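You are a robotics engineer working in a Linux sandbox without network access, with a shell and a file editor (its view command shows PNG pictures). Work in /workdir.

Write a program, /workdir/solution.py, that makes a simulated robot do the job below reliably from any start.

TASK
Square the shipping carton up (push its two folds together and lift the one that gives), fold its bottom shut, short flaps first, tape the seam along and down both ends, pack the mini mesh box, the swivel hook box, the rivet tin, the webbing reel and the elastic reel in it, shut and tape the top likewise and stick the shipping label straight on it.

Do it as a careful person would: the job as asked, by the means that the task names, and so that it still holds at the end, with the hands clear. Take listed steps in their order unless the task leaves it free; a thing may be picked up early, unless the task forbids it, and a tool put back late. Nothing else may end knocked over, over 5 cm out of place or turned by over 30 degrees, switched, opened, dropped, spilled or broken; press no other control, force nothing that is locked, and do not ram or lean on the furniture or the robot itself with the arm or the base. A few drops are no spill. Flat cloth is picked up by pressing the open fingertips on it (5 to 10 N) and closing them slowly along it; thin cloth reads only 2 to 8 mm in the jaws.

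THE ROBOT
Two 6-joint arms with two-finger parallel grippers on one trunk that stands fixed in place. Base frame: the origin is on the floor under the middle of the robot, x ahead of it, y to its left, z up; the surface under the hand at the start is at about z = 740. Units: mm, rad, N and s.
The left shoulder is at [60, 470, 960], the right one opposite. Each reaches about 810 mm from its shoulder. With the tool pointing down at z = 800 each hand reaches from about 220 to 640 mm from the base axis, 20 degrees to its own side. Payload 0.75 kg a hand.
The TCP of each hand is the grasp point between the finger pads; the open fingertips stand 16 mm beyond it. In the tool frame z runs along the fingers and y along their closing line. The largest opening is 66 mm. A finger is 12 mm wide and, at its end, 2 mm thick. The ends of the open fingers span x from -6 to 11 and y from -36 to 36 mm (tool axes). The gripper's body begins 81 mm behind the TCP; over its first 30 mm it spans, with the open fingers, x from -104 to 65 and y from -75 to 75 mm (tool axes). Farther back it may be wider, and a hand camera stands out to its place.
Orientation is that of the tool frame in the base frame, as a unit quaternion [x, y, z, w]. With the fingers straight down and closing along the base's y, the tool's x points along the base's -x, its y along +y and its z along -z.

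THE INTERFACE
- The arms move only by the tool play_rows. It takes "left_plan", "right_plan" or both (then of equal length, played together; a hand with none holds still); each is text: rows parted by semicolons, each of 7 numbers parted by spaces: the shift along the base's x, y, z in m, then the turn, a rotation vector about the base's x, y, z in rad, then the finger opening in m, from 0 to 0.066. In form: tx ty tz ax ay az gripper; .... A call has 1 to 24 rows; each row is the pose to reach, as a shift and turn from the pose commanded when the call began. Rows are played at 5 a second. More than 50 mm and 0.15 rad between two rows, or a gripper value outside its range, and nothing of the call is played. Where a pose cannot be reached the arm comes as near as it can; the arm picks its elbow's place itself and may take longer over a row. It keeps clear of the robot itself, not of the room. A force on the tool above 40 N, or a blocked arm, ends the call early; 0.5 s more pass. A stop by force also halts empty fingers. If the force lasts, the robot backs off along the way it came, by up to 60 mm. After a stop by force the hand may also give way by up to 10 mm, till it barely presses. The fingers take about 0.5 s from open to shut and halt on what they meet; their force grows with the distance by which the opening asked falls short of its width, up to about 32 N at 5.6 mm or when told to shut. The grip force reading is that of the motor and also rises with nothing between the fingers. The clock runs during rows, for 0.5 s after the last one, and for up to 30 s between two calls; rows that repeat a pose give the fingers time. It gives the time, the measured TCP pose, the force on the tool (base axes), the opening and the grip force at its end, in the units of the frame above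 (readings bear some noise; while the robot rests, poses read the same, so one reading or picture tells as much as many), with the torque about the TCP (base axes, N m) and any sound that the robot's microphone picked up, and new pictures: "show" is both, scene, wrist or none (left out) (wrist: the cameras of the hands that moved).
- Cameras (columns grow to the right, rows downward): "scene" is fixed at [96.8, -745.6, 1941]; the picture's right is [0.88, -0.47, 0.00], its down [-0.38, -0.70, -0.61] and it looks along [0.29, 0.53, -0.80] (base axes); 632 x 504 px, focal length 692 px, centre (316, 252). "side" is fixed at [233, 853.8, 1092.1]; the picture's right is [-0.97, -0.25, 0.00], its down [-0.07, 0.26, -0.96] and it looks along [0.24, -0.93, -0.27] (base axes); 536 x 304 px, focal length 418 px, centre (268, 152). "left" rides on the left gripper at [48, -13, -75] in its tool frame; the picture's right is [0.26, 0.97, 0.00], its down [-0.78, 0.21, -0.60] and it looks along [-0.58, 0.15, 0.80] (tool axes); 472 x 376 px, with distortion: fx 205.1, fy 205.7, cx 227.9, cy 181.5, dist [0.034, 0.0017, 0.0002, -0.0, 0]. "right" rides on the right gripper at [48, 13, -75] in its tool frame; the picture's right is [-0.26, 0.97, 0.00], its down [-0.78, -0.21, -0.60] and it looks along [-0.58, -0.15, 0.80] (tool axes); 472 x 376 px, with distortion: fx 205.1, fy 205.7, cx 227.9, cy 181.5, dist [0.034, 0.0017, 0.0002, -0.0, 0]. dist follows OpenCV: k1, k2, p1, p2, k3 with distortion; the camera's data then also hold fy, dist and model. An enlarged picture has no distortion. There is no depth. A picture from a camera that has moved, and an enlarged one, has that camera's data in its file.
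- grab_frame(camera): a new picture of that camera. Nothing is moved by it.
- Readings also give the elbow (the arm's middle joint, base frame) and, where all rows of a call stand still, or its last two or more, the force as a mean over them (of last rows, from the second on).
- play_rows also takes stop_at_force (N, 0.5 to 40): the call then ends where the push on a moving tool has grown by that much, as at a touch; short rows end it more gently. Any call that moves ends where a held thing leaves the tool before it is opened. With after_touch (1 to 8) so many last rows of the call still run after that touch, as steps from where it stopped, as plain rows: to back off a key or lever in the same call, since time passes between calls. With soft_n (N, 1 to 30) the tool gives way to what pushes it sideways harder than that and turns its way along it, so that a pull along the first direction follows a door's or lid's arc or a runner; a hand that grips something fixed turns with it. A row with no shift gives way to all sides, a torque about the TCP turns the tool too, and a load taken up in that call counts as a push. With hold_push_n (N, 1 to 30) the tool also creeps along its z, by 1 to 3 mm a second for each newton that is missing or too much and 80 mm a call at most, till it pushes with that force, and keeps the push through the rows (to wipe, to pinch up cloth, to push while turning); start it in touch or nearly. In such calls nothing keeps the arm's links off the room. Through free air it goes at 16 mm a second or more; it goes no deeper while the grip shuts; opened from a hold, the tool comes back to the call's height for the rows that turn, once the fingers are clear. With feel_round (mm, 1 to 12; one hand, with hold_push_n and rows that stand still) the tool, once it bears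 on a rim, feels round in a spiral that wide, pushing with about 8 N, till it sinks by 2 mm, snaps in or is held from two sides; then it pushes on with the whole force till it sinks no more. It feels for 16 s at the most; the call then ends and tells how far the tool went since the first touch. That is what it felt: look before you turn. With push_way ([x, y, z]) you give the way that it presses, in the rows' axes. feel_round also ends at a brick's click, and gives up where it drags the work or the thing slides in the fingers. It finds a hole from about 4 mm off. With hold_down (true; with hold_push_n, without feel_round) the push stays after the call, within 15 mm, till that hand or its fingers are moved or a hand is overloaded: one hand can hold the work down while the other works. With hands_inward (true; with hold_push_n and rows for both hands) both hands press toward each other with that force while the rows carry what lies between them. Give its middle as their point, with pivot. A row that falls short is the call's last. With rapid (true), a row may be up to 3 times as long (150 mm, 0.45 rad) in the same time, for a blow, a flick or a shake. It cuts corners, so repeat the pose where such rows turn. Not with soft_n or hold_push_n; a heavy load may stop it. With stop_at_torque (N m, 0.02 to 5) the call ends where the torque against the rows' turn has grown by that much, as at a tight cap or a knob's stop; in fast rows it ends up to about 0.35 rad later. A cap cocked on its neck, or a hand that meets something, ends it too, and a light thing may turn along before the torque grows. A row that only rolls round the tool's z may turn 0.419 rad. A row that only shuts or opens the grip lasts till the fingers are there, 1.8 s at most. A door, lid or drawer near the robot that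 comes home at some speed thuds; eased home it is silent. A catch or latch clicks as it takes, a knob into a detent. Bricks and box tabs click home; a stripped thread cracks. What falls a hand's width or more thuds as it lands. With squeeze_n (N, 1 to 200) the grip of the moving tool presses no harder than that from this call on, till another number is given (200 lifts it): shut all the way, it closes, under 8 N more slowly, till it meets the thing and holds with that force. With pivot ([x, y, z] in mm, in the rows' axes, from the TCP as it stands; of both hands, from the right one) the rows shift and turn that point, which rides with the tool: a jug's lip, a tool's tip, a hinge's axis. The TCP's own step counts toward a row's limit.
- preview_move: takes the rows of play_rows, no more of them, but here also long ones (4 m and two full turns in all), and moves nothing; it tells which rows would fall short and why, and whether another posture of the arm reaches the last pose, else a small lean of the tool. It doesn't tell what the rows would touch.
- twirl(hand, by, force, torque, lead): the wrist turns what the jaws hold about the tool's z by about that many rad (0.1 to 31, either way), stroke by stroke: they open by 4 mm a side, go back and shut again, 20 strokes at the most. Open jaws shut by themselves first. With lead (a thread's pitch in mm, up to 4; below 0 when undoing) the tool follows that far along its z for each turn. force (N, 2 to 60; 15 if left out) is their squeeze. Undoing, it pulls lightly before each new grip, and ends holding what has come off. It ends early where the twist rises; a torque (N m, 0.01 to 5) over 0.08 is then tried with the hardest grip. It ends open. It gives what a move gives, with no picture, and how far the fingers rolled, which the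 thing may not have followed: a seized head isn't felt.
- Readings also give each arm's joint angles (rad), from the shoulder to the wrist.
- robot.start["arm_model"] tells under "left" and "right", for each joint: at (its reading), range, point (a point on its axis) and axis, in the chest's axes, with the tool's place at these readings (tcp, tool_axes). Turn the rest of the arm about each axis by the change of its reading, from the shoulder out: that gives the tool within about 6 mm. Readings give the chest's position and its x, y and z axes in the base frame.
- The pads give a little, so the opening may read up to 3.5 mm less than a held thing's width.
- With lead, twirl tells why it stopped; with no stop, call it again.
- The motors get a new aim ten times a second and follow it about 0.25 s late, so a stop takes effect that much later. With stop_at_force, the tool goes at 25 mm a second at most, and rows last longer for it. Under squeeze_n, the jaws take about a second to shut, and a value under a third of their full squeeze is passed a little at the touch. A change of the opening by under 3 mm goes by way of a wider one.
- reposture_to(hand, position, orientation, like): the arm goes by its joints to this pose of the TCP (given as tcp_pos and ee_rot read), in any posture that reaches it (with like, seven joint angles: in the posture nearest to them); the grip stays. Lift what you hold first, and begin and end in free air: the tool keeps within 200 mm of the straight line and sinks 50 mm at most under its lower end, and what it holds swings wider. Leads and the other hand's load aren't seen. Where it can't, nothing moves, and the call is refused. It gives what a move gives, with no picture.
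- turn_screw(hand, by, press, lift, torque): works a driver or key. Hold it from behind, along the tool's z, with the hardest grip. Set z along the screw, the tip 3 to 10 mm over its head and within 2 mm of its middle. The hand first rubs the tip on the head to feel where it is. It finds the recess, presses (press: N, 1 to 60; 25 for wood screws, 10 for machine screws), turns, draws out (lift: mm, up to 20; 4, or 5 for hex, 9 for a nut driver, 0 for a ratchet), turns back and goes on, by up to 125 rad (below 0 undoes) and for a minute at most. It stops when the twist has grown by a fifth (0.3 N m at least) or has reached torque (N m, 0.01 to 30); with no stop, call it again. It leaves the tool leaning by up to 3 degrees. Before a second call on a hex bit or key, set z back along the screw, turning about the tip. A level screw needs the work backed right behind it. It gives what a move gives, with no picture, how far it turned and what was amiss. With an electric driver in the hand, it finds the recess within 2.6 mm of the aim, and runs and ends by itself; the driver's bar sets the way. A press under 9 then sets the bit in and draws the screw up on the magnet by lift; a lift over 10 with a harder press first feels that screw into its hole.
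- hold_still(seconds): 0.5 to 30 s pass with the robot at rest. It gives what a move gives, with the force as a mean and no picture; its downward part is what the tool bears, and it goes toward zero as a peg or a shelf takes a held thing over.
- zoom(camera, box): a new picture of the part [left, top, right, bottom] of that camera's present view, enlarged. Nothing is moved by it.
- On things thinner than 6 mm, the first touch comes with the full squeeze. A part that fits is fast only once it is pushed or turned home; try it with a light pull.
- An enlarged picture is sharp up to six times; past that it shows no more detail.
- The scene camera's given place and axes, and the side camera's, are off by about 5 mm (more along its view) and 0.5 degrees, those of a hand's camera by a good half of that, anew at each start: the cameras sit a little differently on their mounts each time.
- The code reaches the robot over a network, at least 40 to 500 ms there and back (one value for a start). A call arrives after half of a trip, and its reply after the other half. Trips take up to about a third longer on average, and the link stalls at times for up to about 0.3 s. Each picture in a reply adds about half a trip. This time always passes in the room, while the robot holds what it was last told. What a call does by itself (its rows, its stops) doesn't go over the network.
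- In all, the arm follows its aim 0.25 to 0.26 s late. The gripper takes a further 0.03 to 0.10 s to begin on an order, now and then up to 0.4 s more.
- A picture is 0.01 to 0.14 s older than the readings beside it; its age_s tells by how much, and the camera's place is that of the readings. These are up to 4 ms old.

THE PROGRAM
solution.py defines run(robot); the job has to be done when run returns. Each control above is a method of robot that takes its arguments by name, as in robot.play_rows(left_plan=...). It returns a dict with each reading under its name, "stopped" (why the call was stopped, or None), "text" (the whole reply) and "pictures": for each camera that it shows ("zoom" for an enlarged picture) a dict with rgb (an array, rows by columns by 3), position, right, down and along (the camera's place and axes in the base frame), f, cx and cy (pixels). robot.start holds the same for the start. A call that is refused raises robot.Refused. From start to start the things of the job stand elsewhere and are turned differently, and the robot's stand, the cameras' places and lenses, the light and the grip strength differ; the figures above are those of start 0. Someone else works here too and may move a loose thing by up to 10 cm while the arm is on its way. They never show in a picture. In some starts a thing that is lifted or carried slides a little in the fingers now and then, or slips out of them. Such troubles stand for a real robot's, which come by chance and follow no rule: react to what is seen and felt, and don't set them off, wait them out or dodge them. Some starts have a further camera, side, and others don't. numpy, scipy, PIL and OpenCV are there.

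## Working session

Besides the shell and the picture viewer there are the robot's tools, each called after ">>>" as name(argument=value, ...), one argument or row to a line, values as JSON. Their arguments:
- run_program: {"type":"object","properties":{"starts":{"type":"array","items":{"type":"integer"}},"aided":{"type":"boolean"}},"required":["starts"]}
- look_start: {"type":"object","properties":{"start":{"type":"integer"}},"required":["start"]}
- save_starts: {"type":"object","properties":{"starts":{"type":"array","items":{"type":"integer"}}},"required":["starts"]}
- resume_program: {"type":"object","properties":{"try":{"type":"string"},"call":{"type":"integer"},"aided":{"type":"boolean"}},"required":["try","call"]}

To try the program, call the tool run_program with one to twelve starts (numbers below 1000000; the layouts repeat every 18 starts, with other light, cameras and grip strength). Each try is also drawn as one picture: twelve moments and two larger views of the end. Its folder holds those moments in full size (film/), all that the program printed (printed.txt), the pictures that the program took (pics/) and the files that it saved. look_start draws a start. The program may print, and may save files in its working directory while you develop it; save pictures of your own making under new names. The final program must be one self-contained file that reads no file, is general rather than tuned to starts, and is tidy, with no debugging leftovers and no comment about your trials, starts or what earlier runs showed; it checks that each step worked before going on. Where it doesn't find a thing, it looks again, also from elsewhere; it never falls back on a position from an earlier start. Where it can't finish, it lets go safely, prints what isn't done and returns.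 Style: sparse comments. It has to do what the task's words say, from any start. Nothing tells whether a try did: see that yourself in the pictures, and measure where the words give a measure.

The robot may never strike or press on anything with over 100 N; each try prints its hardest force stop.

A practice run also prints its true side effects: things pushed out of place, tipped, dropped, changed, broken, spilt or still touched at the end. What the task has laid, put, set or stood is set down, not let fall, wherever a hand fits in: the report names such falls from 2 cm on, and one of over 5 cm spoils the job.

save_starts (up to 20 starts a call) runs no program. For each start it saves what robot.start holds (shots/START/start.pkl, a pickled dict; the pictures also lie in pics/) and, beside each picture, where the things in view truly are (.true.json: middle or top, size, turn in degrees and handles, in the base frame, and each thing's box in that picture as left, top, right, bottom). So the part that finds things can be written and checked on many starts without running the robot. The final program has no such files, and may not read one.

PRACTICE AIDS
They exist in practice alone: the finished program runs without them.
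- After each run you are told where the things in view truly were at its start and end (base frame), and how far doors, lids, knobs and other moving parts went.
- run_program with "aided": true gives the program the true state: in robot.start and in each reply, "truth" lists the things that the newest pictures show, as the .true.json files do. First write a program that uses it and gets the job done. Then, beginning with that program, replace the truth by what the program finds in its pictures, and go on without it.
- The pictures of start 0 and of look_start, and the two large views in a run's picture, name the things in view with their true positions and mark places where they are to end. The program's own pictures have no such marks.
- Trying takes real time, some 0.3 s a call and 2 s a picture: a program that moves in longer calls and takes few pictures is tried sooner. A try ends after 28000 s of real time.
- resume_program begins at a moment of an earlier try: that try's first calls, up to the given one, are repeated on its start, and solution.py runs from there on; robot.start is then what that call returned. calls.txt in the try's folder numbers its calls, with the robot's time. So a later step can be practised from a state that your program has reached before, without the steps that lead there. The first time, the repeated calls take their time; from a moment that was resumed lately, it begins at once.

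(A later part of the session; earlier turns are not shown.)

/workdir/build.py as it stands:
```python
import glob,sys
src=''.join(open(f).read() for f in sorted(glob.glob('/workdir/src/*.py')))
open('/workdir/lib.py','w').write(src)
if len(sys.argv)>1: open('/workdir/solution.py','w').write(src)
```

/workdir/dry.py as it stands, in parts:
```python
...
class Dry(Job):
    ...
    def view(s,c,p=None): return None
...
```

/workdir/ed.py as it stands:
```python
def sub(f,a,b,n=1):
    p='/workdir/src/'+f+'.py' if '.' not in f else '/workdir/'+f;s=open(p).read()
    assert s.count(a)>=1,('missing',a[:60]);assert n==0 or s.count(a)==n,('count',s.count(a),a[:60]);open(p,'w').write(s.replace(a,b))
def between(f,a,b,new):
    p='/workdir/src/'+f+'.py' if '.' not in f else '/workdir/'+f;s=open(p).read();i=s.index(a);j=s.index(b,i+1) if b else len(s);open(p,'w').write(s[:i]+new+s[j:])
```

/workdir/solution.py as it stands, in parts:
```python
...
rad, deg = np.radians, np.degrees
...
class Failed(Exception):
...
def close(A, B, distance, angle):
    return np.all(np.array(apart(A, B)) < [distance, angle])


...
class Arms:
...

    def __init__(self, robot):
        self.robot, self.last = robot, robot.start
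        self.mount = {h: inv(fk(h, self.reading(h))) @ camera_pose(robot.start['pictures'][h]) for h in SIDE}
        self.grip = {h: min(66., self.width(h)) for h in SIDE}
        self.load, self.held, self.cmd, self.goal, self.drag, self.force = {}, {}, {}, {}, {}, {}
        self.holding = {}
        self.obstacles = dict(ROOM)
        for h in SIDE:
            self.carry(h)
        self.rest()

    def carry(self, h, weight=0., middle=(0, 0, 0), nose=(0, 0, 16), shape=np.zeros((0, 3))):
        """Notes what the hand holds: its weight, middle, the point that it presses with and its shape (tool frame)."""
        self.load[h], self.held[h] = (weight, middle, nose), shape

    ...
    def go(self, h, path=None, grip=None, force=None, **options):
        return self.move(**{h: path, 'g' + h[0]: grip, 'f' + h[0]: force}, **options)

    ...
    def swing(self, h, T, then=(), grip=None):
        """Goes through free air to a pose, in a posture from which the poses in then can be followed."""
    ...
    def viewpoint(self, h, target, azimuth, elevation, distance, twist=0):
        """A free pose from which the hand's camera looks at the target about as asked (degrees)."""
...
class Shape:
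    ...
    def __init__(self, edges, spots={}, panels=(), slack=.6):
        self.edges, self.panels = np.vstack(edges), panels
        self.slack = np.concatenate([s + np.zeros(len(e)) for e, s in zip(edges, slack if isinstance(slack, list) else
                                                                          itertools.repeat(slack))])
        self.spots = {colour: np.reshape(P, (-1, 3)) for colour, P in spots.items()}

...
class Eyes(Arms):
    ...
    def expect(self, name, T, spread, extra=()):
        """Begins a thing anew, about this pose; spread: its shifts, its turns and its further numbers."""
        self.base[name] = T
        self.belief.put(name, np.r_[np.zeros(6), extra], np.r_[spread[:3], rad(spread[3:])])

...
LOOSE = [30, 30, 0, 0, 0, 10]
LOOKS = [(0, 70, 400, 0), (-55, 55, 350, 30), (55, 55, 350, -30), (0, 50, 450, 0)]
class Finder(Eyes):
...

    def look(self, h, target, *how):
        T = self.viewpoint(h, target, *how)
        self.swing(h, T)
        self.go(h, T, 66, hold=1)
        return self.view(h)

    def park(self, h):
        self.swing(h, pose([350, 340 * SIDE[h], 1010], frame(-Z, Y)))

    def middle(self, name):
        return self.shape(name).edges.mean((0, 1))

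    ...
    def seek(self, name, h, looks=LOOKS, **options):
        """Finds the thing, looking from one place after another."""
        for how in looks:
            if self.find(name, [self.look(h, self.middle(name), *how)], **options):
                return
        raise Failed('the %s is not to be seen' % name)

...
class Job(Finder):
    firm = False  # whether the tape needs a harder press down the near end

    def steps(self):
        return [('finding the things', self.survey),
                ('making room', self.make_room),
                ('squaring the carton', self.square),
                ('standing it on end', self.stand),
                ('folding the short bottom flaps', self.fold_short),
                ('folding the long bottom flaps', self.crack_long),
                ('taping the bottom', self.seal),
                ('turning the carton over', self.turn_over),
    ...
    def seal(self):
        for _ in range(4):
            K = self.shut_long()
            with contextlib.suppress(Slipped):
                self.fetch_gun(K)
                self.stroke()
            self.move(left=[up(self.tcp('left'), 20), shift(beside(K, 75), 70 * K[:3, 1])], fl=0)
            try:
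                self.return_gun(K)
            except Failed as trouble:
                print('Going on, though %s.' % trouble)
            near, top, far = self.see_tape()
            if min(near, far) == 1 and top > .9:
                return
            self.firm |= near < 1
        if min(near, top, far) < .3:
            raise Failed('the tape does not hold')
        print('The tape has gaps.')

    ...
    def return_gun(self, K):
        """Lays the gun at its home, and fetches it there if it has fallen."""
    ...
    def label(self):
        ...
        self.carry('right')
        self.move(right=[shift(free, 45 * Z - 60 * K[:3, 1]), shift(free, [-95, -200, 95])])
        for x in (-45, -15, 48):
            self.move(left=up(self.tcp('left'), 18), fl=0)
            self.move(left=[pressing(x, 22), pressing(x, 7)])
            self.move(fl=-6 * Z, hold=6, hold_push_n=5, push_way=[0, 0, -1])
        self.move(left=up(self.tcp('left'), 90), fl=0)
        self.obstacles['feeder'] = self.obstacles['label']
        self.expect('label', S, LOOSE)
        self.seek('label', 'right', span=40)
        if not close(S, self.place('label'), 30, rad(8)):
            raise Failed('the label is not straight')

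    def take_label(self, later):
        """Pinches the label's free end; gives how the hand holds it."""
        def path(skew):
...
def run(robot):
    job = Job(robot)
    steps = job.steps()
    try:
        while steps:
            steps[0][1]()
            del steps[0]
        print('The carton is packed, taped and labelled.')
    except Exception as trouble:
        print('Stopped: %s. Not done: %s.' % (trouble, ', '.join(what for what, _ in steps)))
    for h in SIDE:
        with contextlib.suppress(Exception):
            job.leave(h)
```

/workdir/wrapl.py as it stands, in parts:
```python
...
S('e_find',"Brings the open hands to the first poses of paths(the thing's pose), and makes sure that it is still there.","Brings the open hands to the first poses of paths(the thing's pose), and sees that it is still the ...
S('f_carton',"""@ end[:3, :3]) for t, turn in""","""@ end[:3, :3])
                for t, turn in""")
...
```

```bash
cd /workdir; cat > e1.py <<'EOF'
from ed import *
between('e_find','    def look(self, h, target, *how):','    def park(','''    def look(self, h, target, *how):
        """A picture of the target from about the place asked, or else from another that the hand can get to."""
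        for place in (how, *LOOKS):
            with contextlib.suppress(Failed):
                T = self.viewpoint(h, target, *place)
                self.swing(h, T)
                self.go(h, T, 66, hold=1)
                return self.view(h)
        raise Failed('the %s hand finds no place to look from' % h)

''')
sub('f_carton','''    firm = False  # whether the tape needs a harder press down the near end

''','''    def __init__(self, robot):
        super().__init__(robot)
        self.faults = []
        self.firm = False  # whether the tape needs a harder press down the near end

    @contextlib.contextmanager
    def noting(self):
        """Notes a failure that need not stop the rest of the job."""
        try:
            yield
        except Failed as trouble:
            self.faults.append(str(trouble))

''')
sub('g_tape','''            try:
                self.return_gun(K)
            except Failed as trouble:
                print('Going on, though %s.' % trouble)
''','''            with self.noting():
                self.return_gun(K)
''')
sub('g_tape',"        print('The tape has gaps.')","        self.faults.append('the tape has gaps')")
sub('h_pack','''        self.expect('label', S, LOOSE)
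        self.seek('label', 'right', span=40)
        if not close(S, self.place('label'), 30, rad(8)):
            raise Failed('the label is not straight')
''','''        self.expect('label', S, LOOSE)
        with self.noting():
            self.park('left')
            self.seek('label', 'right', span=40)
            if not close(S, self.place('label'), 30, rad(8)):
                raise Failed('the label is not straight')
''')
sub('z_run',"        print('The carton is packed, taped and labelled.')\n","        print('Finished, but %s.' % ' and '.join(job.faults) if job.faults else 'The carton is packed and labelled.')\n")
EOF
python3 e1.py && python3 build.py x && awk 'length>120' solution.py | wc -l; cat dry.py | head -60; (time python3 dry.py 9 3) 2>&1 | tail -12
```

```text
0
"""dry run of the job on an ideal robot with things at their true places: python3 dry.py starts..."""
import sys,os,pickle
os.environ['NOBUILD']='1';os.system('python3 /workdir/build.py')
import mock,lay
from lib import *
import lib,traceback
GUN={0: (421, -444, -5), 1: (441, -306, 10), 2: (414, -403, 16), 3: (433, -398, 6), 4: (423, -380, 0), 5: (489, -374, -19), 6: (425, -307, -5), 7: (469, -350, -5), 8: (401, -287, 28), 9: (434, -308, 16), 10: (356, -295, -18), 11: (410, -334, 19), 12: (410, -294, 0), 13: (433, -377, -5), 14: (440, -308, 21), 15: (407, -241, 2), 16: (455, -468, 19), 17: (366, -337, -26)}
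OFF=eval(os.environ.get('OFF','[]'))
if os.environ.get('BENCH'): x,y,a=eval(os.environ['BENCH']);lib.BOTTOM_UP[:]=flat(x,y,rad(a),924)
class Dry(Job):
    def sight_fingers(s,*a): pass
    def view(s,c,p=None): return None
    def locate(s,*a,**k): return True
    def width(s,h): return s.fake.get(h,super().width(h))
    fake={}
    def find(s,name,views,*a,**k):
        if name in s.first: s.expect(name,s.first.pop(name),LOOSE)
        s.mind(name);return True
    def take_gun(s,K): s.fake['right']=21;r=super().take_gun(K);print('  reach',round(s.near_reach(48)),end='');return r
    def likeliest(s,names,views,p,span):
        lie,x,y,a=s.lands.pop(0) if s.lands else ('hub up',*(s.home['gun']@inv(LIES['hub up']))[:2,3],deg(heading(s.home['gun'])))
        s.expect(lie,flat(x,y,rad(a)),LOOSE);return lie,1
    lands=eval(os.environ.get('LANDS','[]'))
    def hang_gun(s,G): s.fake['right']=21;r=super().hang_gun(G);s.fake.clear();print('  hang',G[:2,3].round(),round(deg(heading(G))),r);return r
    def drag_gun(s,G): print('  drag',G[:2,3].round());super().drag_gun(G)
    def lay_gun(s,K): super().lay_gun(K);s.fake.clear()
    def transfer(s,n): s.fake['left']=PACKING[n][0];super().transfer(n);s.fake.clear()
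    def see_label(s,L): super().see_label(L);return np.eye(4)
    def see_gun(s): return True
    def tape_spans(s): return True
    def contrast(s,v,P): return np.ones(len(P))
    def centre_carton(s):
        T=s.bench;s.n=getattr(s,'n',0)+1
        if OFF: s.expect('carton',T@flat(*np.multiply(OFF[s.n%len(OFF)],[1,1,rad(1)]),0),LOOSE+[8]*6,np.r_[rad(float(os.environ.get('SH',0)))*(s.n==1),s.belief['carton'][7:]])
        return super().centre_carton()
    def take_label(s,l): return super().take_label(l)
    def feel(s,poses,depth=7): super().feel(poses,depth);return {h:0 for h in poses}
ST={}
def warn(s,w):
    f=[x for x in traceback.extract_stack() if x.filename.endswith('lib.py') and x.name not in('go','move','clasp','settle','feel','play','roll')][-1]
    for h in SIDE:
        if w.get(h[0]+'st',0)>572 and f.name!='follow': ST[h[0],f.name,f.lineno]=max(ST.get((h[0],f.name,f.lineno),0),round(w[h[0]+'st']))
    w={k:v for k,v in w.items() if k[1:]!='st'}
    w={k:round(v) for k,v in w.items() if v<(-40 if 'low' in k else 14 if 'ease' not in k else 6)}
    if w:
        f=[x for x in traceback.extract_stack() if x.filename.endswith('lib.py') and x.name not in('go','move','clasp','settle','feel','play')]
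        print('  !',*['%s:%d'%(x.name,x.lineno) for x in f[-2:]],w,*[s.q[h].round(2).tolist() for h in SIDE if h[0]+'ease' in w])
mock.Mock.warn=warn;mock.TRUTH=[]
def dry(S,cls=Dry,only=None):
    T=lay.things(S);st=pickle.load(open(f'/workdir/shots/{S}/start.pkl','rb'));r=mock.Mock(st);b=cls(r);F=lambda t,z=TABLE:flat(*t['centre'][:2],rad(t['yaw']),z)
    g=GUN.get(S,list(GUN.values())[S%5])
    b.first={'kit':F(T['mini mesh box'])@pose([0,-90,0]),'flat carton':F(T['carton']),'label':F(T['label'],815)@pose(R=Rz(np.pi/2)),'gun':flat(*g[:2],rad(g[2]),769)@pose([141.5,-50.5,0])}
    for what,step in b.steps():
        try: step()
        except Failed as e: print(S,what,'FAILED',e,[x.lineno for x in traceback.extract_tb(e.__traceback__)]);break
    [b.leave(h) for h in SIDE];print('  stretch',ST);ST.clear()
    print(S,'t',round(r.t),'calls',r._n,'tray',(b.place('tray')-b.home['tray'])[:2,3].round() if 'tray' in b.base else '')
if __name__=='__main__':
    for S in sys.argv[1:]: dry(int(S))
  stretch {('r', 'crack_short', 1480): 574, ('r', 'crack_short', 1485): 578, ('r', 'swing', 478): 574, ('r', 'fold_short', 1458): 573, ('r', 'fold_short', 1461): 576, ('r', 'look', 1009): 576, ('r', 'take_gun', 1880): 575, ('r', 'lay_gun', 1989): 580, ('r', 'leave', 2234): 579}
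9 t 1202 calls 527 tray [0. 0.]
  ! make_room:1251 drag_carton:1301 {'lease': 5} [0.74, 0.51, 2.05, 1.05, 0.17, -1.78]
  reach 535  reach 548  ! bear:1929 rub:1923 {'rplat': 12}
  ! stroke:1974 rub:1923 {'rplat': -21}
  ! stroke:1975 rub:1923 {'rplat': -17}
  stretch {('r', 'crack_short', 1480): 574, ('r', 'crack_short', 1485): 578, ('r', 'swing', 478): 574, ('r', 'fold_short', 1458): 573, ('r', 'fold_short', 1461): 576, ('r', 'look', 1009): 576, ('r', 'leave', 2234): 579}
3 t 1199 calls 523 tray [0. 0.]

real	0m31.724s
user	0m31.620s
sys	0m0.086s
```

```bash
cd /workdir; python3 build.py x; rm -rf src_106; cp -r src src_106; tail -18 solution.py
```

```text
        self.go(h, grip=66, hold=2, squeeze_n=200)
        self.go(h, up(back(self.goal[h], 30), 50 * (self.goal[h][2, 3] < 1000)), step=20)
        self.park(h)


def run(robot):
    job = Job(robot)
    steps = job.steps()
    try:
        while steps:
            steps[0][1]()
            del steps[0]
        print('Finished, but %s.' % ' and '.join(job.faults) if job.faults else 'The carton is packed and labelled.')
    except Exception as trouble:
        print('Stopped: %s. Not done: %s.' % (trouble, ', '.join(what for what, _ in steps)))
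    for h in SIDE:
            job.leave(h)
```

>>> run_program(
  starts=[156,157,158,159,160,161,162,163,164,165,166,167],
)

```text
start 156: the program ran to its end; ended at 1252 s after 684 calls; force stops 0; side effects: none; picture: runs/106_start156/film.png
truly, at the start (base frame, mm): shipping carton middle [395.0, 143.0, 742.0], turned -76.0 degrees; mini mesh box middle [673.0, 500.0, 762.0], turned 6.0 degrees; shipping carton inside top [352.0, 132.0, 828.0], turned -76.0 degrees; swivel hook box middle [637.0, 411.0, 757.0], turned 6.0 degrees; rivet tin middle [739.0, 421.0, 756.0], turned 6.0 degrees; webbing reel middle [641.0, 324.0, 759.0], turned 6.0 degrees; elastic reel middle [740.0, 334.0, 765.0], turned 6.0 degrees; shipping label middle [640.0, -303.0, 815.0], turned -93.0 degrees; shipping carton back bottom flap middle [346.0, -45.0, 752.0], turned to 0.0 degrees (shut 90.0, open 0.0); shipping carton right bottom flap middle [358.0, -78.0, 745.0], turned to -0.0 degrees (shut 90.0, open 0.0); shipping carton back wall middle [437.0, -22.0, 752.0], turned to 178.0 degrees (shut 90.0, open 0.0); shipping carton right wall middle [445.0, -56.0, 745.0], turned to 2.0 degrees (shut 90.0, open 0.0); shipping carton front bottom flap middle [304.0, 120.0, 742.0], turned to 0.0 degrees (shut 90.0, open 0.0); shipping carton back top flap middle [528.0, 1.0, 752.0], turned to 0.0 degrees (shut 90.0, open 0.0); shipping carton right top flap middle [532.0, -34.0, 745.0], turned to -0.0 degrees (shut 90.0, open 0.0); shipping carton left bottom flap middle [299.0, 155.0, 749.0], turned to 0.0 degrees (shut 90.0, open 0.0)
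truly, at the end (base frame, mm): shipping carton middle [306.0, -68.0, 792.0], turned 143.0 degrees; mini mesh box middle [362.0, 8.0, 761.0], turned -128.0 degrees; shipping carton inside top [359.0, 1.0, 748.0], turned 143.0 degrees; swivel hook box middle [288.0, 39.0, 760.0], turned -124.0 degrees; rivet tin middle [421.0, -53.0, 759.0], turned -129.0 degrees; webbing reel middle [340.0, -21.0, 794.0], turned -105.0 degrees; elastic reel middle [376.0, 29.0, 800.0], turned -105.0 degrees; shipping label middle [334.0, -31.0, 845.0], turned 53.0 degrees; blue tape gun middle [408.0, -297.0, 769.0], turned 0.0 degrees; shipping carton right top flap middle [296.0, 50.0, 839.0], turned to 89.9 degrees (shut 90.0, open 0.0); shipping carton left top flap middle [420.0, -46.0, 839.0], turned to 89.9 degrees (shut 90.0, open 0.0); shipping carton front top flap middle [333.0, -33.0, 843.0], turned to 90.2 degrees (shut 90.0, open 0.0); shipping carton back top flap middle [384.0, 37.0, 843.0], turned to 90.1 degrees (shut 90.0, open 0.0); shipping carton back wall middle [410.0, 72.0, 792.0], turned to 90.8 degrees (shut 90.0, open 0.0); shipping carton right wall middle [261.0, 76.0, 792.0], turned to 89.2 degrees (shut 90.0, open 0.0); shipping carton left wall middle [455.0, -72.0, 792.0], turned to 89.2 degrees (shut 90.0, open 0.0)
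truly, parts that move: shipping carton back bottom flap turns from 90 (shut) to 0 (open) degrees: 0 at the start, -1.4 to 90.3 on the way, 90 at the end; shipping carton right bottom flap turns from 90 (shut) to 0 (open) degrees: -0 at the start, -0 to 141 on the way, 89.7 at the end; shipping carton back wall turns from 90 (shut) to 0 (open) degrees: 178 at the start, 45 to 178 on the way, 90.8 at the end; shipping carton right wall turns from 90 (shut) to 0 (open) degrees: 2 at the start, 2 to 135 on the way, 89.2 at the end; shipping carton front bottom flap turns from 90 (shut) to 0 (open) degrees: 0 at the start, -1.3 to 90.3 on the way, 90 at the end; shipping carton back top flap turns from 90 (shut) to 0 (open) degrees: 0 at the start, -77.3 to 90.3 on the way, 90.1 at the end; shipping carton right top flap turns from 90 (shut) to 0 (open) degrees: -0 at the start, -0 to 139.3 on the way, 89.9 at the end; shipping carton left bottom flap turns from 90 (shut) to 0 (open) degrees: 0 at the start, 0 to 147.5 on the way, 89.7 at the end
The carton is packed and labelled.

start 157: the program ran to its end; ended at 1322 s after 674 calls; force stops 0; side effects: none; picture: runs/106_start157/film.png
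truly, at the start (base frame, mm): shipping carton middle [465.0, 38.0, 742.0], turned -100.0 degrees; mini mesh box middle [406.0, 343.0, 762.0], turned 97.0 degrees; shipping carton inside top [421.0, 46.0, 828.0], turned -100.0 degrees; swivel hook box middle [496.0, 309.0, 757.0], turned 97.0 degrees; rivet tin middle [484.0, 410.0, 756.0], turned 97.0 degrees; webbing reel middle [583.0, 314.0, 759.0], turned 97.0 degrees; elastic reel middle [571.0, 413.0, 765.0], turned 97.0 degrees; shipping label middle [672.0, -316.0, 815.0], turned -122.0 degrees; shipping carton back bottom flap middle [342.0, -112.0, 752.0], turned to 0.0 degrees (shut 90.0, open 0.0); shipping carton front bottom flap middle [373.0, 55.0, 742.0], turned to 0.0 degrees (shut 90.0, open 0.0); shipping carton left bottom flap middle [383.0, 89.0, 749.0], turned to 0.0 degrees (shut 90.0, open 0.0); shipping carton back wall middle [435.0, -129.0, 752.0], turned to 178.0 degrees (shut 90.0, open 0.0); shipping carton left wall middle [471.0, 73.0, 749.0], turned to 2.0 degrees (shut 90.0, open 0.0); picking tray middle [496.0, 354.0, 746.0], turned 97.0 degrees; shipping carton back top flap middle [527.0, -146.0, 752.0], turned to 0.0 degrees (shut 90.0, open 0.0); shipping carton front top flap middle [557.0, 22.0, 742.0], turned to 0.0 degrees (shut 90.0, open 0.0)
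truly, at the end (base frame, mm): shipping carton middle [316.0, -74.0, 792.0], turned 148.0 degrees; mini mesh box middle [362.0, -1.0, 761.0], turned 57.0 degrees; shipping carton inside top [362.0, -1.0, 748.0], turned 148.0 degrees; swivel hook box middle [284.0, 31.0, 760.0], turned 62.0 degrees; rivet tin middle [428.0, -53.0, 759.0], turned -9.0 degrees; webbing reel middle [347.0, -27.0, 794.0], turned -10.0 degrees; elastic reel middle [379.0, 22.0, 800.0], turned -33.0 degrees; shipping label middle [337.0, -35.0, 845.0], turned 57.0 degrees; blue tape gun middle [431.0, -383.0, 769.0], turned -5.0 degrees; picking tray middle [493.0, 356.0, 746.0], turned 98.0 degrees; shipping carton front top flap middle [339.0, -38.0, 843.0], turned to 90.2 degrees (shut 90.0, open 0.0); shipping carton left top flap middle [427.0, -42.0, 839.0], turned to 89.9 degrees (shut 90.0, open 0.0); shipping carton right top flap middle [295.0, 42.0, 839.0], turned to 89.9 degrees (shut 90.0, open 0.0); shipping carton back top flap middle [384.0, 37.0, 843.0], turned to 90.1 degrees (shut 90.0, open 0.0); shipping carton back wall middle [407.0, 74.0, 792.0], turned to 90.7 degrees (shut 90.0, open 0.0); shipping carton right wall middle [258.0, 65.0, 792.0], turned to 89.3 degrees (shut 90.0, open 0.0)
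truly, parts that move: shipping carton back bottom flap turns from 90 (shut) to 0 (open) degrees: 0 at the start, -1.4 to 90.3 on the way, 90 at the end; shipping carton front bottom flap turns from 90 (shut) to 0 (open) degrees: 0 at the start, -1.3 to 90.3 on the way, 90 at the end; shipping carton left bottom flap turns from 90 (shut) to 0 (open) degrees: 0 at the start, 0 to 147.2 on the way, 89.7 at the end; shipping carton back wall turns from 90 (shut) to 0 (open) degrees: 178 at the start, 45 to 178 on the way, 90.7 at the end; shipping carton left wall turns from 90 (shut) to 0 (open) degrees: 2 at the start, 2 to 135 on the way, 89.3 at the end; shipping carton back top flap turns from 90 (shut) to 0 (open) degrees: 0 at the start, -76.8 to 90.3 on the way, 90.1 at the end; shipping carton front top flap turns from 90 (shut) to 0 (open) degrees: 0 at the start, -75.4 to 90.3 on the way, 90.2 at the end; shipping carton left top flap turns from 90 (shut) to 0 (open) degrees: 0 at the start, 0 to 141.3 on the way, 89.9 at the end
The carton is packed and labelled.

start 158: the program ran to its end; ended at 1715 s after 814 calls; force stops 0; side effects: none; picture: runs/106_start158/film.png
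truly, at the start (base frame, mm): mini mesh box middle [679.0, 328.0, 762.0], turned -102.0 degrees; shipping carton inside top [440.0, 67.0, 828.0], turned -95.0 degrees; swivel hook box middle [606.0, 390.0, 757.0], turned -102.0 degrees; rivet tin middle [584.0, 291.0, 756.0], turned -102.0 degrees; webbing reel middle [522.0, 414.0, 759.0], turned -102.0 degrees; elastic reel middle [501.0, 316.0, 765.0], turned -102.0 degrees; shipping label middle [672.0, -373.0, 815.0], turned -72.0 degrees; shipping carton back bottom flap middle [376.0, -97.0, 752.0], turned to 0.0 degrees (shut 90.0, open 0.0); shipping carton right bottom flap middle [377.0, -133.0, 745.0], turned to -0.0 degrees (shut 90.0, open 0.0); shipping carton back wall middle [469.0, -106.0, 752.0], turned to 178.0 degrees (shut 90.0, open 0.0); shipping carton front bottom flap middle [391.0, 72.0, 742.0], turned to 0.0 degrees (shut 90.0, open 0.0); shipping carton left bottom flap middle [398.0, 106.0, 749.0], turned to 0.0 degrees (shut 90.0, open 0.0); shipping carton back top flap middle [563.0, -114.0, 752.0], turned to 0.0 degrees (shut 90.0, open 0.0); shipping carton left wall middle [488.0, 98.0, 749.0], turned to 2.0 degrees (shut 90.0, open 0.0); shipping carton right top flap middle [556.0, -149.0, 745.0], turned to -0.0 degrees (shut 90.0, open 0.0); blue tape gun middle [440.0, -308.0, 769.0], turned 21.0 degrees
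truly, at the end (base frame, mm): shipping carton middle [316.0, -72.0, 792.0], turned 145.0 degrees; mini mesh box middle [363.0, 2.0, 761.0], turned 55.0 degrees; shipping carton inside top [365.0, -1.0, 748.0], turned 145.0 degrees; swivel hook box middle [289.0, 38.0, 760.0], turned 59.0 degrees; rivet tin middle [429.0, -58.0, 759.0], turned 146.0 degrees; webbing reel middle [345.0, -23.0, 794.0], turned 122.0 degrees; elastic reel middle [382.0, 23.0, 800.0], turned 145.0 degrees; shipping label middle [337.0, -34.0, 845.0], turned 55.0 degrees; blue tape gun middle [436.0, -311.0, 769.0], turned 21.0 degrees; shipping carton right top flap middle [300.0, 45.0, 839.0], turned to 89.9 degrees (shut 90.0, open 0.0); shipping carton back top flap middle [389.0, 36.0, 843.0], turned to 90.1 degrees (shut 90.0, open 0.0); shipping carton back wall middle [413.0, 72.0, 792.0], turned to 90.7 degrees (shut 90.0, open 0.0); shipping carton front top flap middle [341.0, -37.0, 843.0], turned to 90.2 degrees (shut 90.0, open 0.0); shipping carton left top flap middle [429.0, -45.0, 839.0], turned to 89.9 degrees (shut 90.0, open 0.0); picking tray middle [596.0, 350.0, 746.0], turned -102.0 degrees; shipping carton left wall middle [465.0, -69.0, 792.0], turned to 89.3 degrees (shut 90.0, open 0.0)
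truly, parts that move: shipping carton back bottom flap turns from 90 (shut) to 0 (open) degrees: 0 at the start, -1.4 to 90.3 on the way, 90 at the end; shipping carton right bottom flap turns from 90 (shut) to 0 (open) degrees: -0 at the start, -0 to 143.6 on the way, 89.7 at the end; shipping carton back wall turns from 90 (shut) to 0 (open) degrees: 178 at the start, 45 to 178 on the way, 90.7 at the end; shipping carton front bottom flap turns from 90 (shut) to 0 (open) degrees: 0 at the start, -1.4 to 90.3 on the way, 90 at the end; shipping carton left bottom flap turns from 90 (shut) to 0 (open) degrees: 0 at the start, 0 to 147.1 on the way, 89.7 at the end; shipping carton back top flap turns from 90 (shut) to 0 (open) degrees: 0 at the start, -76.1 to 90.3 on the way, 90.1 at the end; shipping carton left wall turns from 90 (shut) to 0 (open) degrees: 2 at the start, 2 to 135 on the way, 89.3 at the end; shipping carton right top flap turns from 90 (shut) to 0 (open) degrees: -0 at the start, -0 to 139.3 on the way, 89.9 at the end
The carton is packed and labelled.

start 159: the program ran to its end; ended at 1296 s after 688 calls; force stops 0; side effects: none; picture: runs/106_start159/film.png
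truly, at the start (base frame, mm): shipping carton middle [453.0, 130.0, 742.0], turned -98.0 degrees; mini mesh box middle [563.0, 517.0, 762.0], turned 0.0 degrees; shipping carton inside top [409.0, 136.0, 828.0], turned -98.0 degrees; swivel hook box middle [518.0, 432.0, 757.0], turned 0.0 degrees; rivet tin middle [620.0, 432.0, 756.0], turned 0.0 degrees; webbing reel middle [513.0, 345.0, 759.0], turned 0.0 degrees; elastic reel middle [613.0, 345.0, 765.0], turned 0.0 degrees; shipping label middle [696.0, -312.0, 815.0], turned -97.0 degrees; shipping carton back bottom flap middle [338.0, -26.0, 752.0], turned to 0.0 degrees (shut 90.0, open 0.0); shipping carton right bottom flap middle [337.0, -61.0, 745.0], turned to -0.0 degrees (shut 90.0, open 0.0); picking tray middle [563.0, 427.0, 746.0], turned 0.0 degrees; shipping carton back wall middle [431.0, -38.0, 752.0], turned to 178.0 degrees (shut 90.0, open 0.0); shipping carton right wall middle [426.0, -73.0, 745.0], turned to 2.0 degrees (shut 90.0, open 0.0); shipping carton front bottom flap middle [360.0, 143.0, 742.0], turned to 0.0 degrees (shut 90.0, open 0.0); shipping carton left bottom flap middle [369.0, 177.0, 749.0], turned to 0.0 degrees (shut 90.0, open 0.0); shipping carton left wall middle [458.0, 165.0, 749.0], turned to 2.0 degrees (shut 90.0, open 0.0)
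truly, at the end (base frame, mm): shipping carton middle [308.0, -71.0, 792.0], turned 146.0 degrees; mini mesh box middle [362.0, -5.0, 761.0], turned -125.0 degrees; shipping carton inside top [358.0, 1.0, 748.0], turned 146.0 degrees; swivel hook box middle [279.0, 37.0, 760.0], turned -121.0 degrees; rivet tin middle [419.0, -55.0, 759.0], turned -122.0 degrees; webbing reel middle [344.0, -22.0, 794.0], turned -126.0 degrees; elastic reel middle [377.0, 27.0, 800.0], turned -126.0 degrees; shipping label middle [329.0, -33.0, 845.0], turned 56.0 degrees; blue tape gun middle [404.0, -274.0, 769.0], turned 0.0 degrees; shipping carton right top flap middle [292.0, 47.0, 839.0], turned to 89.9 degrees (shut 90.0, open 0.0); shipping carton back top flap middle [381.0, 38.0, 843.0], turned to 90.1 degrees (shut 90.0, open 0.0); shipping carton front top flap middle [333.0, -35.0, 843.0], turned to 90.2 degrees (shut 90.0, open 0.0); shipping carton left top flap middle [421.0, -43.0, 839.0], turned to 89.9 degrees (shut 90.0, open 0.0); shipping carton back wall middle [405.0, 74.0, 792.0], turned to 90.8 degrees (shut 90.0, open 0.0); picking tray middle [566.0, 429.0, 746.0], turned 0.0 degrees; shipping carton right wall middle [256.0, 71.0, 792.0], turned to 89.2 degrees (shut 90.0, open 0.0)
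truly, parts that move: shipping carton back bottom flap turns from 90 (shut) to 0 (open) degrees: 0 at the start, -0.8 to 90.3 on the way, 90 at the end; shipping carton right bottom flap turns from 90 (shut) to 0 (open) degrees: -0 at the start, -0 to 141.4 on the way, 89.7 at the end; shipping carton back wall turns from 90 (shut) to 0 (open) degrees: 178 at the start, 45 to 178 on the way, 90.8 at the end; shipping carton right wall turns from 90 (shut) to 0 (open) degrees: 2 at the start, 2 to 135 on the way, 89.2 at the end; shipping carton front bottom flap turns from 90 (shut) to 0 (open) degrees: 0 at the start, -0.5 to 90.3 on the way, 90 at the end; shipping carton left bottom flap turns from 90 (shut) to 0 (open) degrees: 0 at the start, 0 to 146.1 on the way, 89.7 at the end; shipping carton left wall turns from 90 (shut) to 0 (open) degrees: 2 at the start, 2 to 135 on the way, 89.2 at the end; shipping carton left top flap turns from 90 (shut) to 0 (open) degrees: 0 at the start, 0 to 141.3 on the way, 89.9 at the end
The carton is packed and labelled.

start 160: the program ran to its end; ended at 1430 s after 726 calls; force stops 0; side effects: none; picture: runs/106_start160/film.png
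truly, at the start (base frame, mm): shipping carton middle [477.0, -42.0, 742.0], turned -83.0 degrees; mini mesh box middle [524.0, 330.0, 762.0], turned -2.0 degrees; shipping carton inside top [433.0, -47.0, 828.0], turned -83.0 degrees; swivel hook box middle [476.0, 246.0, 757.0], turned -2.0 degrees; rivet tin middle [578.0, 243.0, 756.0], turned -2.0 degrees; webbing reel middle [468.0, 160.0, 759.0], turned -2.0 degrees; elastic reel middle [568.0, 156.0, 765.0], turned -2.0 degrees; shipping label middle [709.0, -440.0, 815.0], turned -115.0 degrees; navy mesh sample middle [359.0, 605.0, 757.0]; shipping carton front bottom flap middle [384.0, -53.0, 742.0], turned to 0.0 degrees (shut 90.0, open 0.0); shipping carton left bottom flap middle [384.0, -18.0, 749.0], turned to 0.0 degrees (shut 90.0, open 0.0); shipping carton back bottom flap middle [405.0, -222.0, 752.0], turned to 0.0 degrees (shut 90.0, open 0.0); shipping carton right bottom flap middle [413.0, -256.0, 745.0], turned to -0.0 degrees (shut 90.0, open 0.0); shipping carton left wall middle [473.0, -7.0, 749.0], turned to 2.0 degrees (shut 90.0, open 0.0); shipping carton back wall middle [498.0, -211.0, 752.0], turned to 178.0 degrees (shut 90.0, open 0.0); shipping carton right wall middle [502.0, -246.0, 745.0], turned to 2.0 degrees (shut 90.0, open 0.0)
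truly, at the end (base frame, mm): shipping carton middle [306.0, -80.0, 792.0], turned 147.0 degrees; mini mesh box middle [354.0, -7.0, 761.0], turned -124.0 degrees; shipping carton inside top [354.0, -8.0, 748.0], turned 147.0 degrees; swivel hook box middle [276.0, 32.0, 760.0], turned -119.0 degrees; rivet tin middle [422.0, -61.0, 759.0], turned -127.0 degrees; webbing reel middle [337.0, -35.0, 794.0], turned -101.0 degrees; elastic reel middle [375.0, 17.0, 800.0], turned -103.0 degrees; shipping label middle [326.0, -41.0, 845.0], turned 57.0 degrees; blue tape gun middle [458.0, -467.0, 769.0], turned 17.0 degrees; picking tray middle [525.0, 244.0, 746.0], turned -2.0 degrees; shipping carton front top flap middle [330.0, -44.0, 843.0], turned to 90.2 degrees (shut 90.0, open 0.0); shipping carton left top flap middle [419.0, -50.0, 839.0], turned to 89.9 degrees (shut 90.0, open 0.0); shipping carton back top flap middle [376.0, 30.0, 843.0], turned to 90.1 degrees (shut 90.0, open 0.0); shipping carton right top flap middle [287.0, 36.0, 839.0], turned to 89.9 degrees (shut 90.0, open 0.0); shipping carton back wall middle [399.0, 66.0, 792.0], turned to 90.6 degrees (shut 90.0, open 0.0); shipping carton left wall middle [455.0, -73.0, 792.0], turned to 89.4 degrees (shut 90.0, open 0.0)
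truly, parts that move: shipping carton front bottom flap turns from 90 (shut) to 0 (open) degrees: 0 at the start, -0.5 to 90.3 on the way, 90 at the end; shipping carton left bottom flap turns from 90 (shut) to 0 (open) degrees: 0 at the start, 0 to 146.4 on the way, 89.7 at the end; shipping carton back bottom flap turns from 90 (shut) to 0 (open) degrees: 0 at the start, -1.1 to 90.3 on the way, 90 at the end; shipping carton right bottom flap turns from 90 (shut) to 0 (open) degrees: -0 at the start, -0 to 142.2 on the way, 89.7 at the end; shipping carton left wall turns from 90 (shut) to 0 (open) degrees: 2 at the start, 2 to 135 on the way, 89.4 at the end; shipping carton back wall turns from 90 (shut) to 0 (open) degrees: 178 at the start, 45 to 178 on the way, 90.6 at the end; shipping carton right wall turns from 90 (shut) to 0 (open) degrees: 2 at the start, 2 to 135 on the way, 89.4 at the end; shipping carton right top flap turns from 90 (shut) to 0 (open) degrees: -0 at the start, -0 to 139.3 on the way, 89.9 at the end
The carton is packed and labelled.

start 161: the program ran to its end; ended at 1270 s after 714 calls; force stops 0; side effects: none; picture: runs/106_start161/film.png
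truly, at the start (base frame, mm): shipping carton middle [396.0, 5.0, 742.0], turned -87.0 degrees; mini mesh box middle [341.0, 398.0, 762.0], turned 13.0 degrees; shipping carton inside top [351.0, 2.0, 828.0], turned -87.0 degrees; swivel hook box middle [316.0, 305.0, 757.0], turned 13.0 degrees; rivet tin middle [415.0, 328.0, 756.0], turned 13.0 degrees; webbing reel middle [331.0, 219.0, 759.0], turned 13.0 degrees; elastic reel middle [428.0, 241.0, 765.0], turned 13.0 degrees; shipping label middle [649.0, -408.0, 815.0], turned -82.0 degrees; picking tray middle [361.0, 310.0, 746.0], turned 13.0 degrees; shipping carton left bottom flap middle [304.0, 35.0, 749.0], turned to 0.0 degrees (shut 90.0, open 0.0); shipping carton front bottom flap middle [302.0, 0.0, 742.0], turned to 0.0 degrees (shut 90.0, open 0.0); shipping carton left wall middle [394.0, 40.0, 749.0], turned to 2.0 degrees (shut 90.0, open 0.0); shipping carton back bottom flap middle [311.0, -170.0, 752.0], turned to 0.0 degrees (shut 90.0, open 0.0); shipping carton back wall middle [405.0, -165.0, 752.0], turned to 178.0 degrees (shut 90.0, open 0.0); shipping carton left top flap middle [484.0, 45.0, 749.0], turned to 0.0 degrees (shut 90.0, open 0.0); shipping carton front top flap middle [490.0, 10.0, 742.0], turned to 0.0 degrees (shut 90.0, open 0.0)
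truly, at the end (base frame, mm): shipping carton middle [303.0, -75.0, 792.0], turned 146.0 degrees; mini mesh box middle [354.0, -8.0, 761.0], turned -124.0 degrees; shipping carton inside top [351.0, -2.0, 748.0], turned 146.0 degrees; swivel hook box middle [275.0, 33.0, 760.0], turned -120.0 degrees; rivet tin middle [414.0, -58.0, 759.0], turned -79.0 degrees; webbing reel middle [332.0, -29.0, 794.0], turned -80.0 degrees; elastic reel middle [374.0, 23.0, 800.0], turned -100.0 degrees; shipping label middle [323.0, -35.0, 845.0], turned 57.0 degrees; blue tape gun middle [364.0, -340.0, 769.0], turned -26.0 degrees; picking tray middle [357.0, 311.0, 746.0], turned 13.0 degrees; shipping carton back top flap middle [374.0, 35.0, 843.0], turned to 90.1 degrees (shut 90.0, open 0.0); shipping carton back wall middle [398.0, 71.0, 792.0], turned to 90.7 degrees (shut 90.0, open 0.0); shipping carton right top flap middle [285.0, 42.0, 839.0], turned to 89.9 degrees (shut 90.0, open 0.0); shipping carton front top flap middle [327.0, -39.0, 843.0], turned to 90.2 degrees (shut 90.0, open 0.0); shipping carton left top flap middle [416.0, -46.0, 839.0], turned to 89.9 degrees (shut 90.0, open 0.0); shipping carton right wall middle [249.0, 66.0, 792.0], turned to 89.3 degrees (shut 90.0, open 0.0)
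truly, parts that move: shipping carton left bottom flap turns from 90 (shut) to 0 (open) degrees: 0 at the start, 0 to 145.3 on the way, 89.7 at the end; shipping carton front bottom flap turns from 90 (shut) to 0 (open) degrees: 0 at the start, -1.4 to 90.3 on the way, 90 at the end; shipping carton left wall turns from 90 (shut) to 0 (open) degrees: 2 at the start, 2 to 135 on the way, 89.3 at the end; shipping carton back bottom flap turns from 90 (shut) to 0 (open) degrees: 0 at the start, -1.5 to 90.3 on the way, 90 at the end; shipping carton back wall turns from 90 (shut) to 0 (open) degrees: 178 at the start, 45 to 178 on the way, 90.7 at the end; shipping carton left top flap turns from 90 (shut) to 0 (open) degrees: 0 at the start, 0 to 141.3 on the way, 89.9 at the end; shipping carton front top flap turns from 90 (shut) to 0 (open) degrees: 0 at the start, -75.4 to 90.3 on the way, 90.2 at the end; shipping carton back top flap turns from 90 (shut) to 0 (open) degrees: 0 at the start, -74.2 to 90.3 on the way, 90.1 at the end
The carton is packed and labelled.

start 162: the program ran to its end; ended at 1444 s after 781 calls; force stops 0; side effects: none; picture: runs/106_start162/film.png
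truly, at the start (base frame, mm): shipping carton middle [445.0, -60.0, 742.0], turned -84.0 degrees; mini mesh box middle [599.0, 241.0, 762.0], turned -106.0 degrees; shipping carton inside top [400.0, -65.0, 828.0], turned -84.0 degrees; swivel hook box middle [529.0, 308.0, 757.0], turned -106.0 degrees; rivet tin middle [502.0, 210.0, 756.0], turned -106.0 degrees; webbing reel middle [447.0, 336.0, 759.0], turned -106.0 degrees; elastic reel middle [420.0, 240.0, 765.0], turned -106.0 degrees; shipping label middle [636.0, -415.0, 815.0], turned -95.0 degrees; picking tray middle [512.0, 266.0, 746.0], turned -106.0 degrees; shipping carton front bottom flap middle [351.0, -70.0, 742.0], turned to 0.0 degrees (shut 90.0, open 0.0); shipping carton back bottom flap middle [370.0, -239.0, 752.0], turned to 0.0 degrees (shut 90.0, open 0.0); shipping carton left bottom flap middle [351.0, -35.0, 749.0], turned to 0.0 degrees (shut 90.0, open 0.0); shipping carton right bottom flap middle [378.0, -274.0, 745.0], turned to -0.0 degrees (shut 90.0, open 0.0); shipping carton back wall middle [463.0, -229.0, 752.0], turned to 178.0 degrees (shut 90.0, open 0.0); shipping carton left wall middle [441.0, -25.0, 749.0], turned to 2.0 degrees (shut 90.0, open 0.0); shipping carton front top flap middle [538.0, -50.0, 742.0], turned to 0.0 degrees (shut 90.0, open 0.0)
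truly, at the end (base frame, mm): shipping carton middle [317.0, -77.0, 792.0], turned 147.0 degrees; mini mesh box middle [364.0, -3.0, 761.0], turned 55.0 degrees; shipping carton inside top [364.0, -4.0, 748.0], turned 147.0 degrees; swivel hook box middle [288.0, 30.0, 760.0], turned 60.0 degrees; rivet tin middle [427.0, -60.0, 759.0], turned 150.0 degrees; webbing reel middle [346.0, -27.0, 794.0], turned 123.0 degrees; elastic reel middle [381.0, 21.0, 800.0], turned 145.0 degrees; shipping label middle [335.0, -37.0, 845.0], turned 57.0 degrees; blue tape gun middle [425.0, -458.0, 769.0], turned -14.0 degrees; picking tray middle [519.0, 270.0, 746.0], turned -105.0 degrees; shipping carton front top flap middle [341.0, -40.0, 843.0], turned to 90.2 degrees (shut 90.0, open 0.0); shipping carton left top flap middle [430.0, -46.0, 839.0], turned to 89.9 degrees (shut 90.0, open 0.0); shipping carton right top flap middle [298.0, 39.0, 839.0], turned to 89.9 degrees (shut 90.0, open 0.0); shipping carton back top flap middle [387.0, 34.0, 843.0], turned to 90.1 degrees (shut 90.0, open 0.0); shipping carton back wall middle [410.0, 70.0, 792.0], turned to 90.5 degrees (shut 90.0, open 0.0); shipping carton left wall middle [466.0, -69.0, 792.0], turned to 89.5 degrees (shut 90.0, open 0.0)
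truly, parts that move: shipping carton front bottom flap turns from 90 (shut) to 0 (open) degrees: 0 at the start, -1.4 to 90.3 on the way, 90 at the end; shipping carton back bottom flap turns from 90 (shut) to 0 (open) degrees: 0 at the start, -1.5 to 90.3 on the way, 90 at the end; shipping carton left bottom flap turns from 90 (shut) to 0 (open) degrees: 0 at the start, 0 to 146 on the way, 89.7 at the end; shipping carton right bottom flap turns from 90 (shut) to 0 (open) degrees: -0 at the start, -0 to 140.1 on the way, 89.7 at the end; shipping carton back wall turns from 90 (shut) to 0 (open) degrees: 178 at the start, 45 to 178 on the way, 90.5 at the end; shipping carton left wall turns from 90 (shut) to 0 (open) degrees: 2 at the start, 2 to 135 on the way, 89.5 at the end; shipping carton front top flap turns from 90 (shut) to 0 (open) degrees: 0 at the start, -75.1 to 90.3 on the way, 90.2 at the end; shipping carton left top flap turns from 90 (shut) to 0 (open) degrees: 0 at the start, 0 to 140.3 on the way, 89.9 at the end
The carton is packed and labelled.

start 163: the program ran to its end; ended at 1339 s after 687 calls; force stops 0; side effects: none; picture: runs/106_start163/film.png
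truly, at the start (base frame, mm): shipping carton middle [426.0, 79.0, 742.0], turned -89.0 degrees; mini mesh box middle [742.0, 366.0, 762.0], turned -78.0 degrees; shipping carton inside top [382.0, 78.0, 828.0], turned -89.0 degrees; swivel hook box middle [650.0, 392.0, 757.0], turned -78.0 degrees; rivet tin middle [671.0, 293.0, 756.0], turned -78.0 degrees; webbing reel middle [564.0, 378.0, 759.0], turned -78.0 degrees; elastic reel middle [585.0, 281.0, 765.0], turned -78.0 degrees; shipping label middle [690.0, -325.0, 815.0], turned -92.0 degrees; shipping carton back bottom flap middle [336.0, -93.0, 752.0], turned to 0.0 degrees (shut 90.0, open 0.0); shipping carton front bottom flap middle [333.0, 77.0, 742.0], turned to 0.0 degrees (shut 90.0, open 0.0); shipping carton back wall middle [430.0, -91.0, 752.0], turned to 178.0 degrees (shut 90.0, open 0.0); shipping carton left bottom flap middle [336.0, 112.0, 749.0], turned to 0.0 degrees (shut 90.0, open 0.0); shipping carton right bottom flap middle [341.0, -128.0, 745.0], turned to -0.0 degrees (shut 90.0, open 0.0); shipping carton left wall middle [426.0, 114.0, 749.0], turned to 2.0 degrees (shut 90.0, open 0.0); shipping carton right wall middle [431.0, -126.0, 745.0], turned to 2.0 degrees (shut 90.0, open 0.0); shipping carton back top flap middle [524.0, -89.0, 752.0], turned to 0.0 degrees (shut 90.0, open 0.0)
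truly, at the end (base frame, mm): shipping carton middle [296.0, -74.0, 792.0], turned 144.0 degrees; mini mesh box middle [349.0, 0.0, 761.0], turned -127.0 degrees; shipping carton inside top [347.0, -3.0, 748.0], turned 144.0 degrees; swivel hook box middle [271.0, 32.0, 760.0], turned -121.0 degrees; rivet tin middle [408.0, -59.0, 759.0], turned 166.0 degrees; webbing reel middle [329.0, -32.0, 794.0], turned 167.0 degrees; elastic reel middle [365.0, 19.0, 800.0], turned 166.0 degrees; shipping label middle [319.0, -35.0, 845.0], turned 54.0 degrees; blue tape gun middle [444.0, -311.0, 769.0], turned 9.0 degrees; shipping carton left top flap middle [409.0, -49.0, 839.0], turned to 90.0 degrees (shut 90.0, open 0.0); shipping carton front top flap middle [321.0, -39.0, 843.0], turned to 90.2 degrees (shut 90.0, open 0.0); shipping carton right top flap middle [282.0, 43.0, 839.0], turned to 90.0 degrees (shut 90.0, open 0.0); shipping carton back top flap middle [371.0, 33.0, 843.0], turned to 90.1 degrees (shut 90.0, open 0.0); shipping carton back wall middle [396.0, 68.0, 792.0], turned to 90.7 degrees (shut 90.0, open 0.0); shipping carton left wall middle [445.0, -74.0, 792.0], turned to 89.3 degrees (shut 90.0, open 0.0); shipping carton left bottom flap middle [409.0, -49.0, 745.0], turned to 89.7 degrees (shut 90.0, open 0.0)
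truly, parts that move: shipping carton back bottom flap turns from 90 (shut) to 0 (open) degrees: 0 at the start, -1.5 to 90.3 on the way, 90 at the end; shipping carton front bottom flap turns from 90 (shut) to 0 (open) degrees: 0 at the start, -1.4 to 90.3 on the way, 90 at the end; shipping carton back wall turns from 90 (shut) to 0 (open) degrees: 178 at the start, 45 to 178 on the way, 90.7 at the end; shipping carton left bottom flap turns from 90 (shut) to 0 (open) degrees: 0 at the start, 0 to 145.6 on the way, 89.7 at the end; shipping carton right bottom flap turns from 90 (shut) to 0 (open) degrees: -0 at the start, -0 to 142 on the way, 89.7 at the end; shipping carton left wall turns from 90 (shut) to 0 (open) degrees: 2 at the start, 2 to 135 on the way, 89.3 at the end; shipping carton right wall turns from 90 (shut) to 0 (open) degrees: 2 at the start, 2 to 135 on the way, 89.3 at the end; shipping carton back top flap turns from 90 (shut) to 0 (open) degrees: 0 at the start, -75 to 90.3 on the way, 90.1 at the end
The carton is packed and labelled.

start 164: the program ran to its end; ended at 1269 s after 684 calls; force stops 1, the hardest at 40 N; side effects: none; picture: runs/106_start164/film.png
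truly, at the start (base frame, mm): shipping carton middle [436.0, 31.0, 742.0], turned -89.0 degrees; mini mesh box middle [652.0, 328.0, 762.0], turned -90.0 degrees; shipping carton inside top [392.0, 30.0, 828.0], turned -89.0 degrees; swivel hook box middle [567.0, 372.0, 757.0], turned -90.0 degrees; rivet tin middle [567.0, 270.0, 756.0], turned -90.0 degrees; webbing reel middle [480.0, 377.0, 759.0], turned -90.0 degrees; elastic reel middle [480.0, 277.0, 765.0], turned -90.0 degrees; shipping label middle [646.0, -401.0, 815.0], turned -83.0 degrees; shipping carton front bottom flap middle [342.0, 29.0, 742.0], turned to 0.0 degrees (shut 90.0, open 0.0); shipping carton left bottom flap middle [346.0, 65.0, 749.0], turned to 0.0 degrees (shut 90.0, open 0.0); shipping carton back bottom flap middle [345.0, -141.0, 752.0], turned to 0.0 degrees (shut 90.0, open 0.0); shipping carton left wall middle [436.0, 66.0, 749.0], turned to 2.0 degrees (shut 90.0, open 0.0); shipping carton back wall middle [439.0, -139.0, 752.0], turned to 178.0 degrees (shut 90.0, open 0.0); shipping carton right bottom flap middle [350.0, -176.0, 745.0], turned to -0.0 degrees (shut 90.0, open 0.0); shipping carton right wall middle [440.0, -174.0, 745.0], turned to 2.0 degrees (shut 90.0, open 0.0); shipping carton left top flap middle [526.0, 68.0, 749.0], turned to 0.0 degrees (shut 90.0, open 0.0)
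truly, at the end (base frame, mm): shipping carton middle [319.0, -69.0, 792.0], turned 147.0 degrees; mini mesh box middle [365.0, 4.0, 761.0], turned -125.0 degrees; shipping carton inside top [367.0, 4.0, 748.0], turned 147.0 degrees; swivel hook box middle [291.0, 36.0, 760.0], turned -120.0 degrees; rivet tin middle [435.0, -48.0, 759.0], turned 169.0 degrees; webbing reel middle [350.0, -21.0, 794.0], turned 169.0 degrees; elastic reel middle [385.0, 30.0, 800.0], turned 167.0 degrees; shipping label middle [337.0, -32.0, 845.0], turned 58.0 degrees; blue tape gun middle [411.0, -403.0, 769.0], turned 18.0 degrees; picking tray middle [561.0, 333.0, 746.0], turned -90.0 degrees; shipping carton back top flap middle [389.0, 42.0, 843.0], turned to 90.1 degrees (shut 90.0, open 0.0); shipping carton back wall middle [413.0, 78.0, 792.0], turned to 90.7 degrees (shut 90.0, open 0.0); shipping carton front top flap middle [343.0, -32.0, 843.0], turned to 90.2 degrees (shut 90.0, open 0.0); shipping carton left top flap middle [432.0, -39.0, 839.0], turned to 89.9 degrees (shut 90.0, open 0.0); shipping carton left wall middle [468.0, -62.0, 792.0], turned to 89.3 degrees (shut 90.0, open 0.0); shipping carton right bottom flap middle [300.0, 48.0, 745.0], turned to 89.7 degrees (shut 90.0, open 0.0)
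truly, parts that move: shipping carton front bottom flap turns from 90 (shut) to 0 (open) degrees: 0 at the start, -1.4 to 90.3 on the way, 90 at the end; shipping carton left bottom flap turns from 90 (shut) to 0 (open) degrees: 0 at the start, 0 to 145.5 on the way, 89.7 at the end; shipping carton back bottom flap turns from 90 (shut) to 0 (open) degrees: 0 at the start, -1.5 to 90.3 on the way, 90 at the end; shipping carton left wall turns from 90 (shut) to 0 (open) degrees: 2 at the start, 2 to 135 on the way, 89.3 at the end; shipping carton back wall turns from 90 (shut) to 0 (open) degrees: 178 at the start, 45 to 178 on the way, 90.7 at the end; shipping carton right bottom flap turns from 90 (shut) to 0 (open) degrees: -0 at the start, -0 to 142.4 on the way, 89.7 at the end; shipping carton right wall turns from 90 (shut) to 0 (open) degrees: 2 at the start, 2 to 135.1 on the way, 89.3 at the end; shipping carton left top flap turns from 90 (shut) to 0 (open) degrees: 0 at the start, 0 to 141.3 on the way, 89.9 at the end
The carton is packed and labelled.

start 165: the program ran to its end; ended at 1357 s after 694 calls; force stops 0; side effects: none; picture: runs/106_start165/film.png
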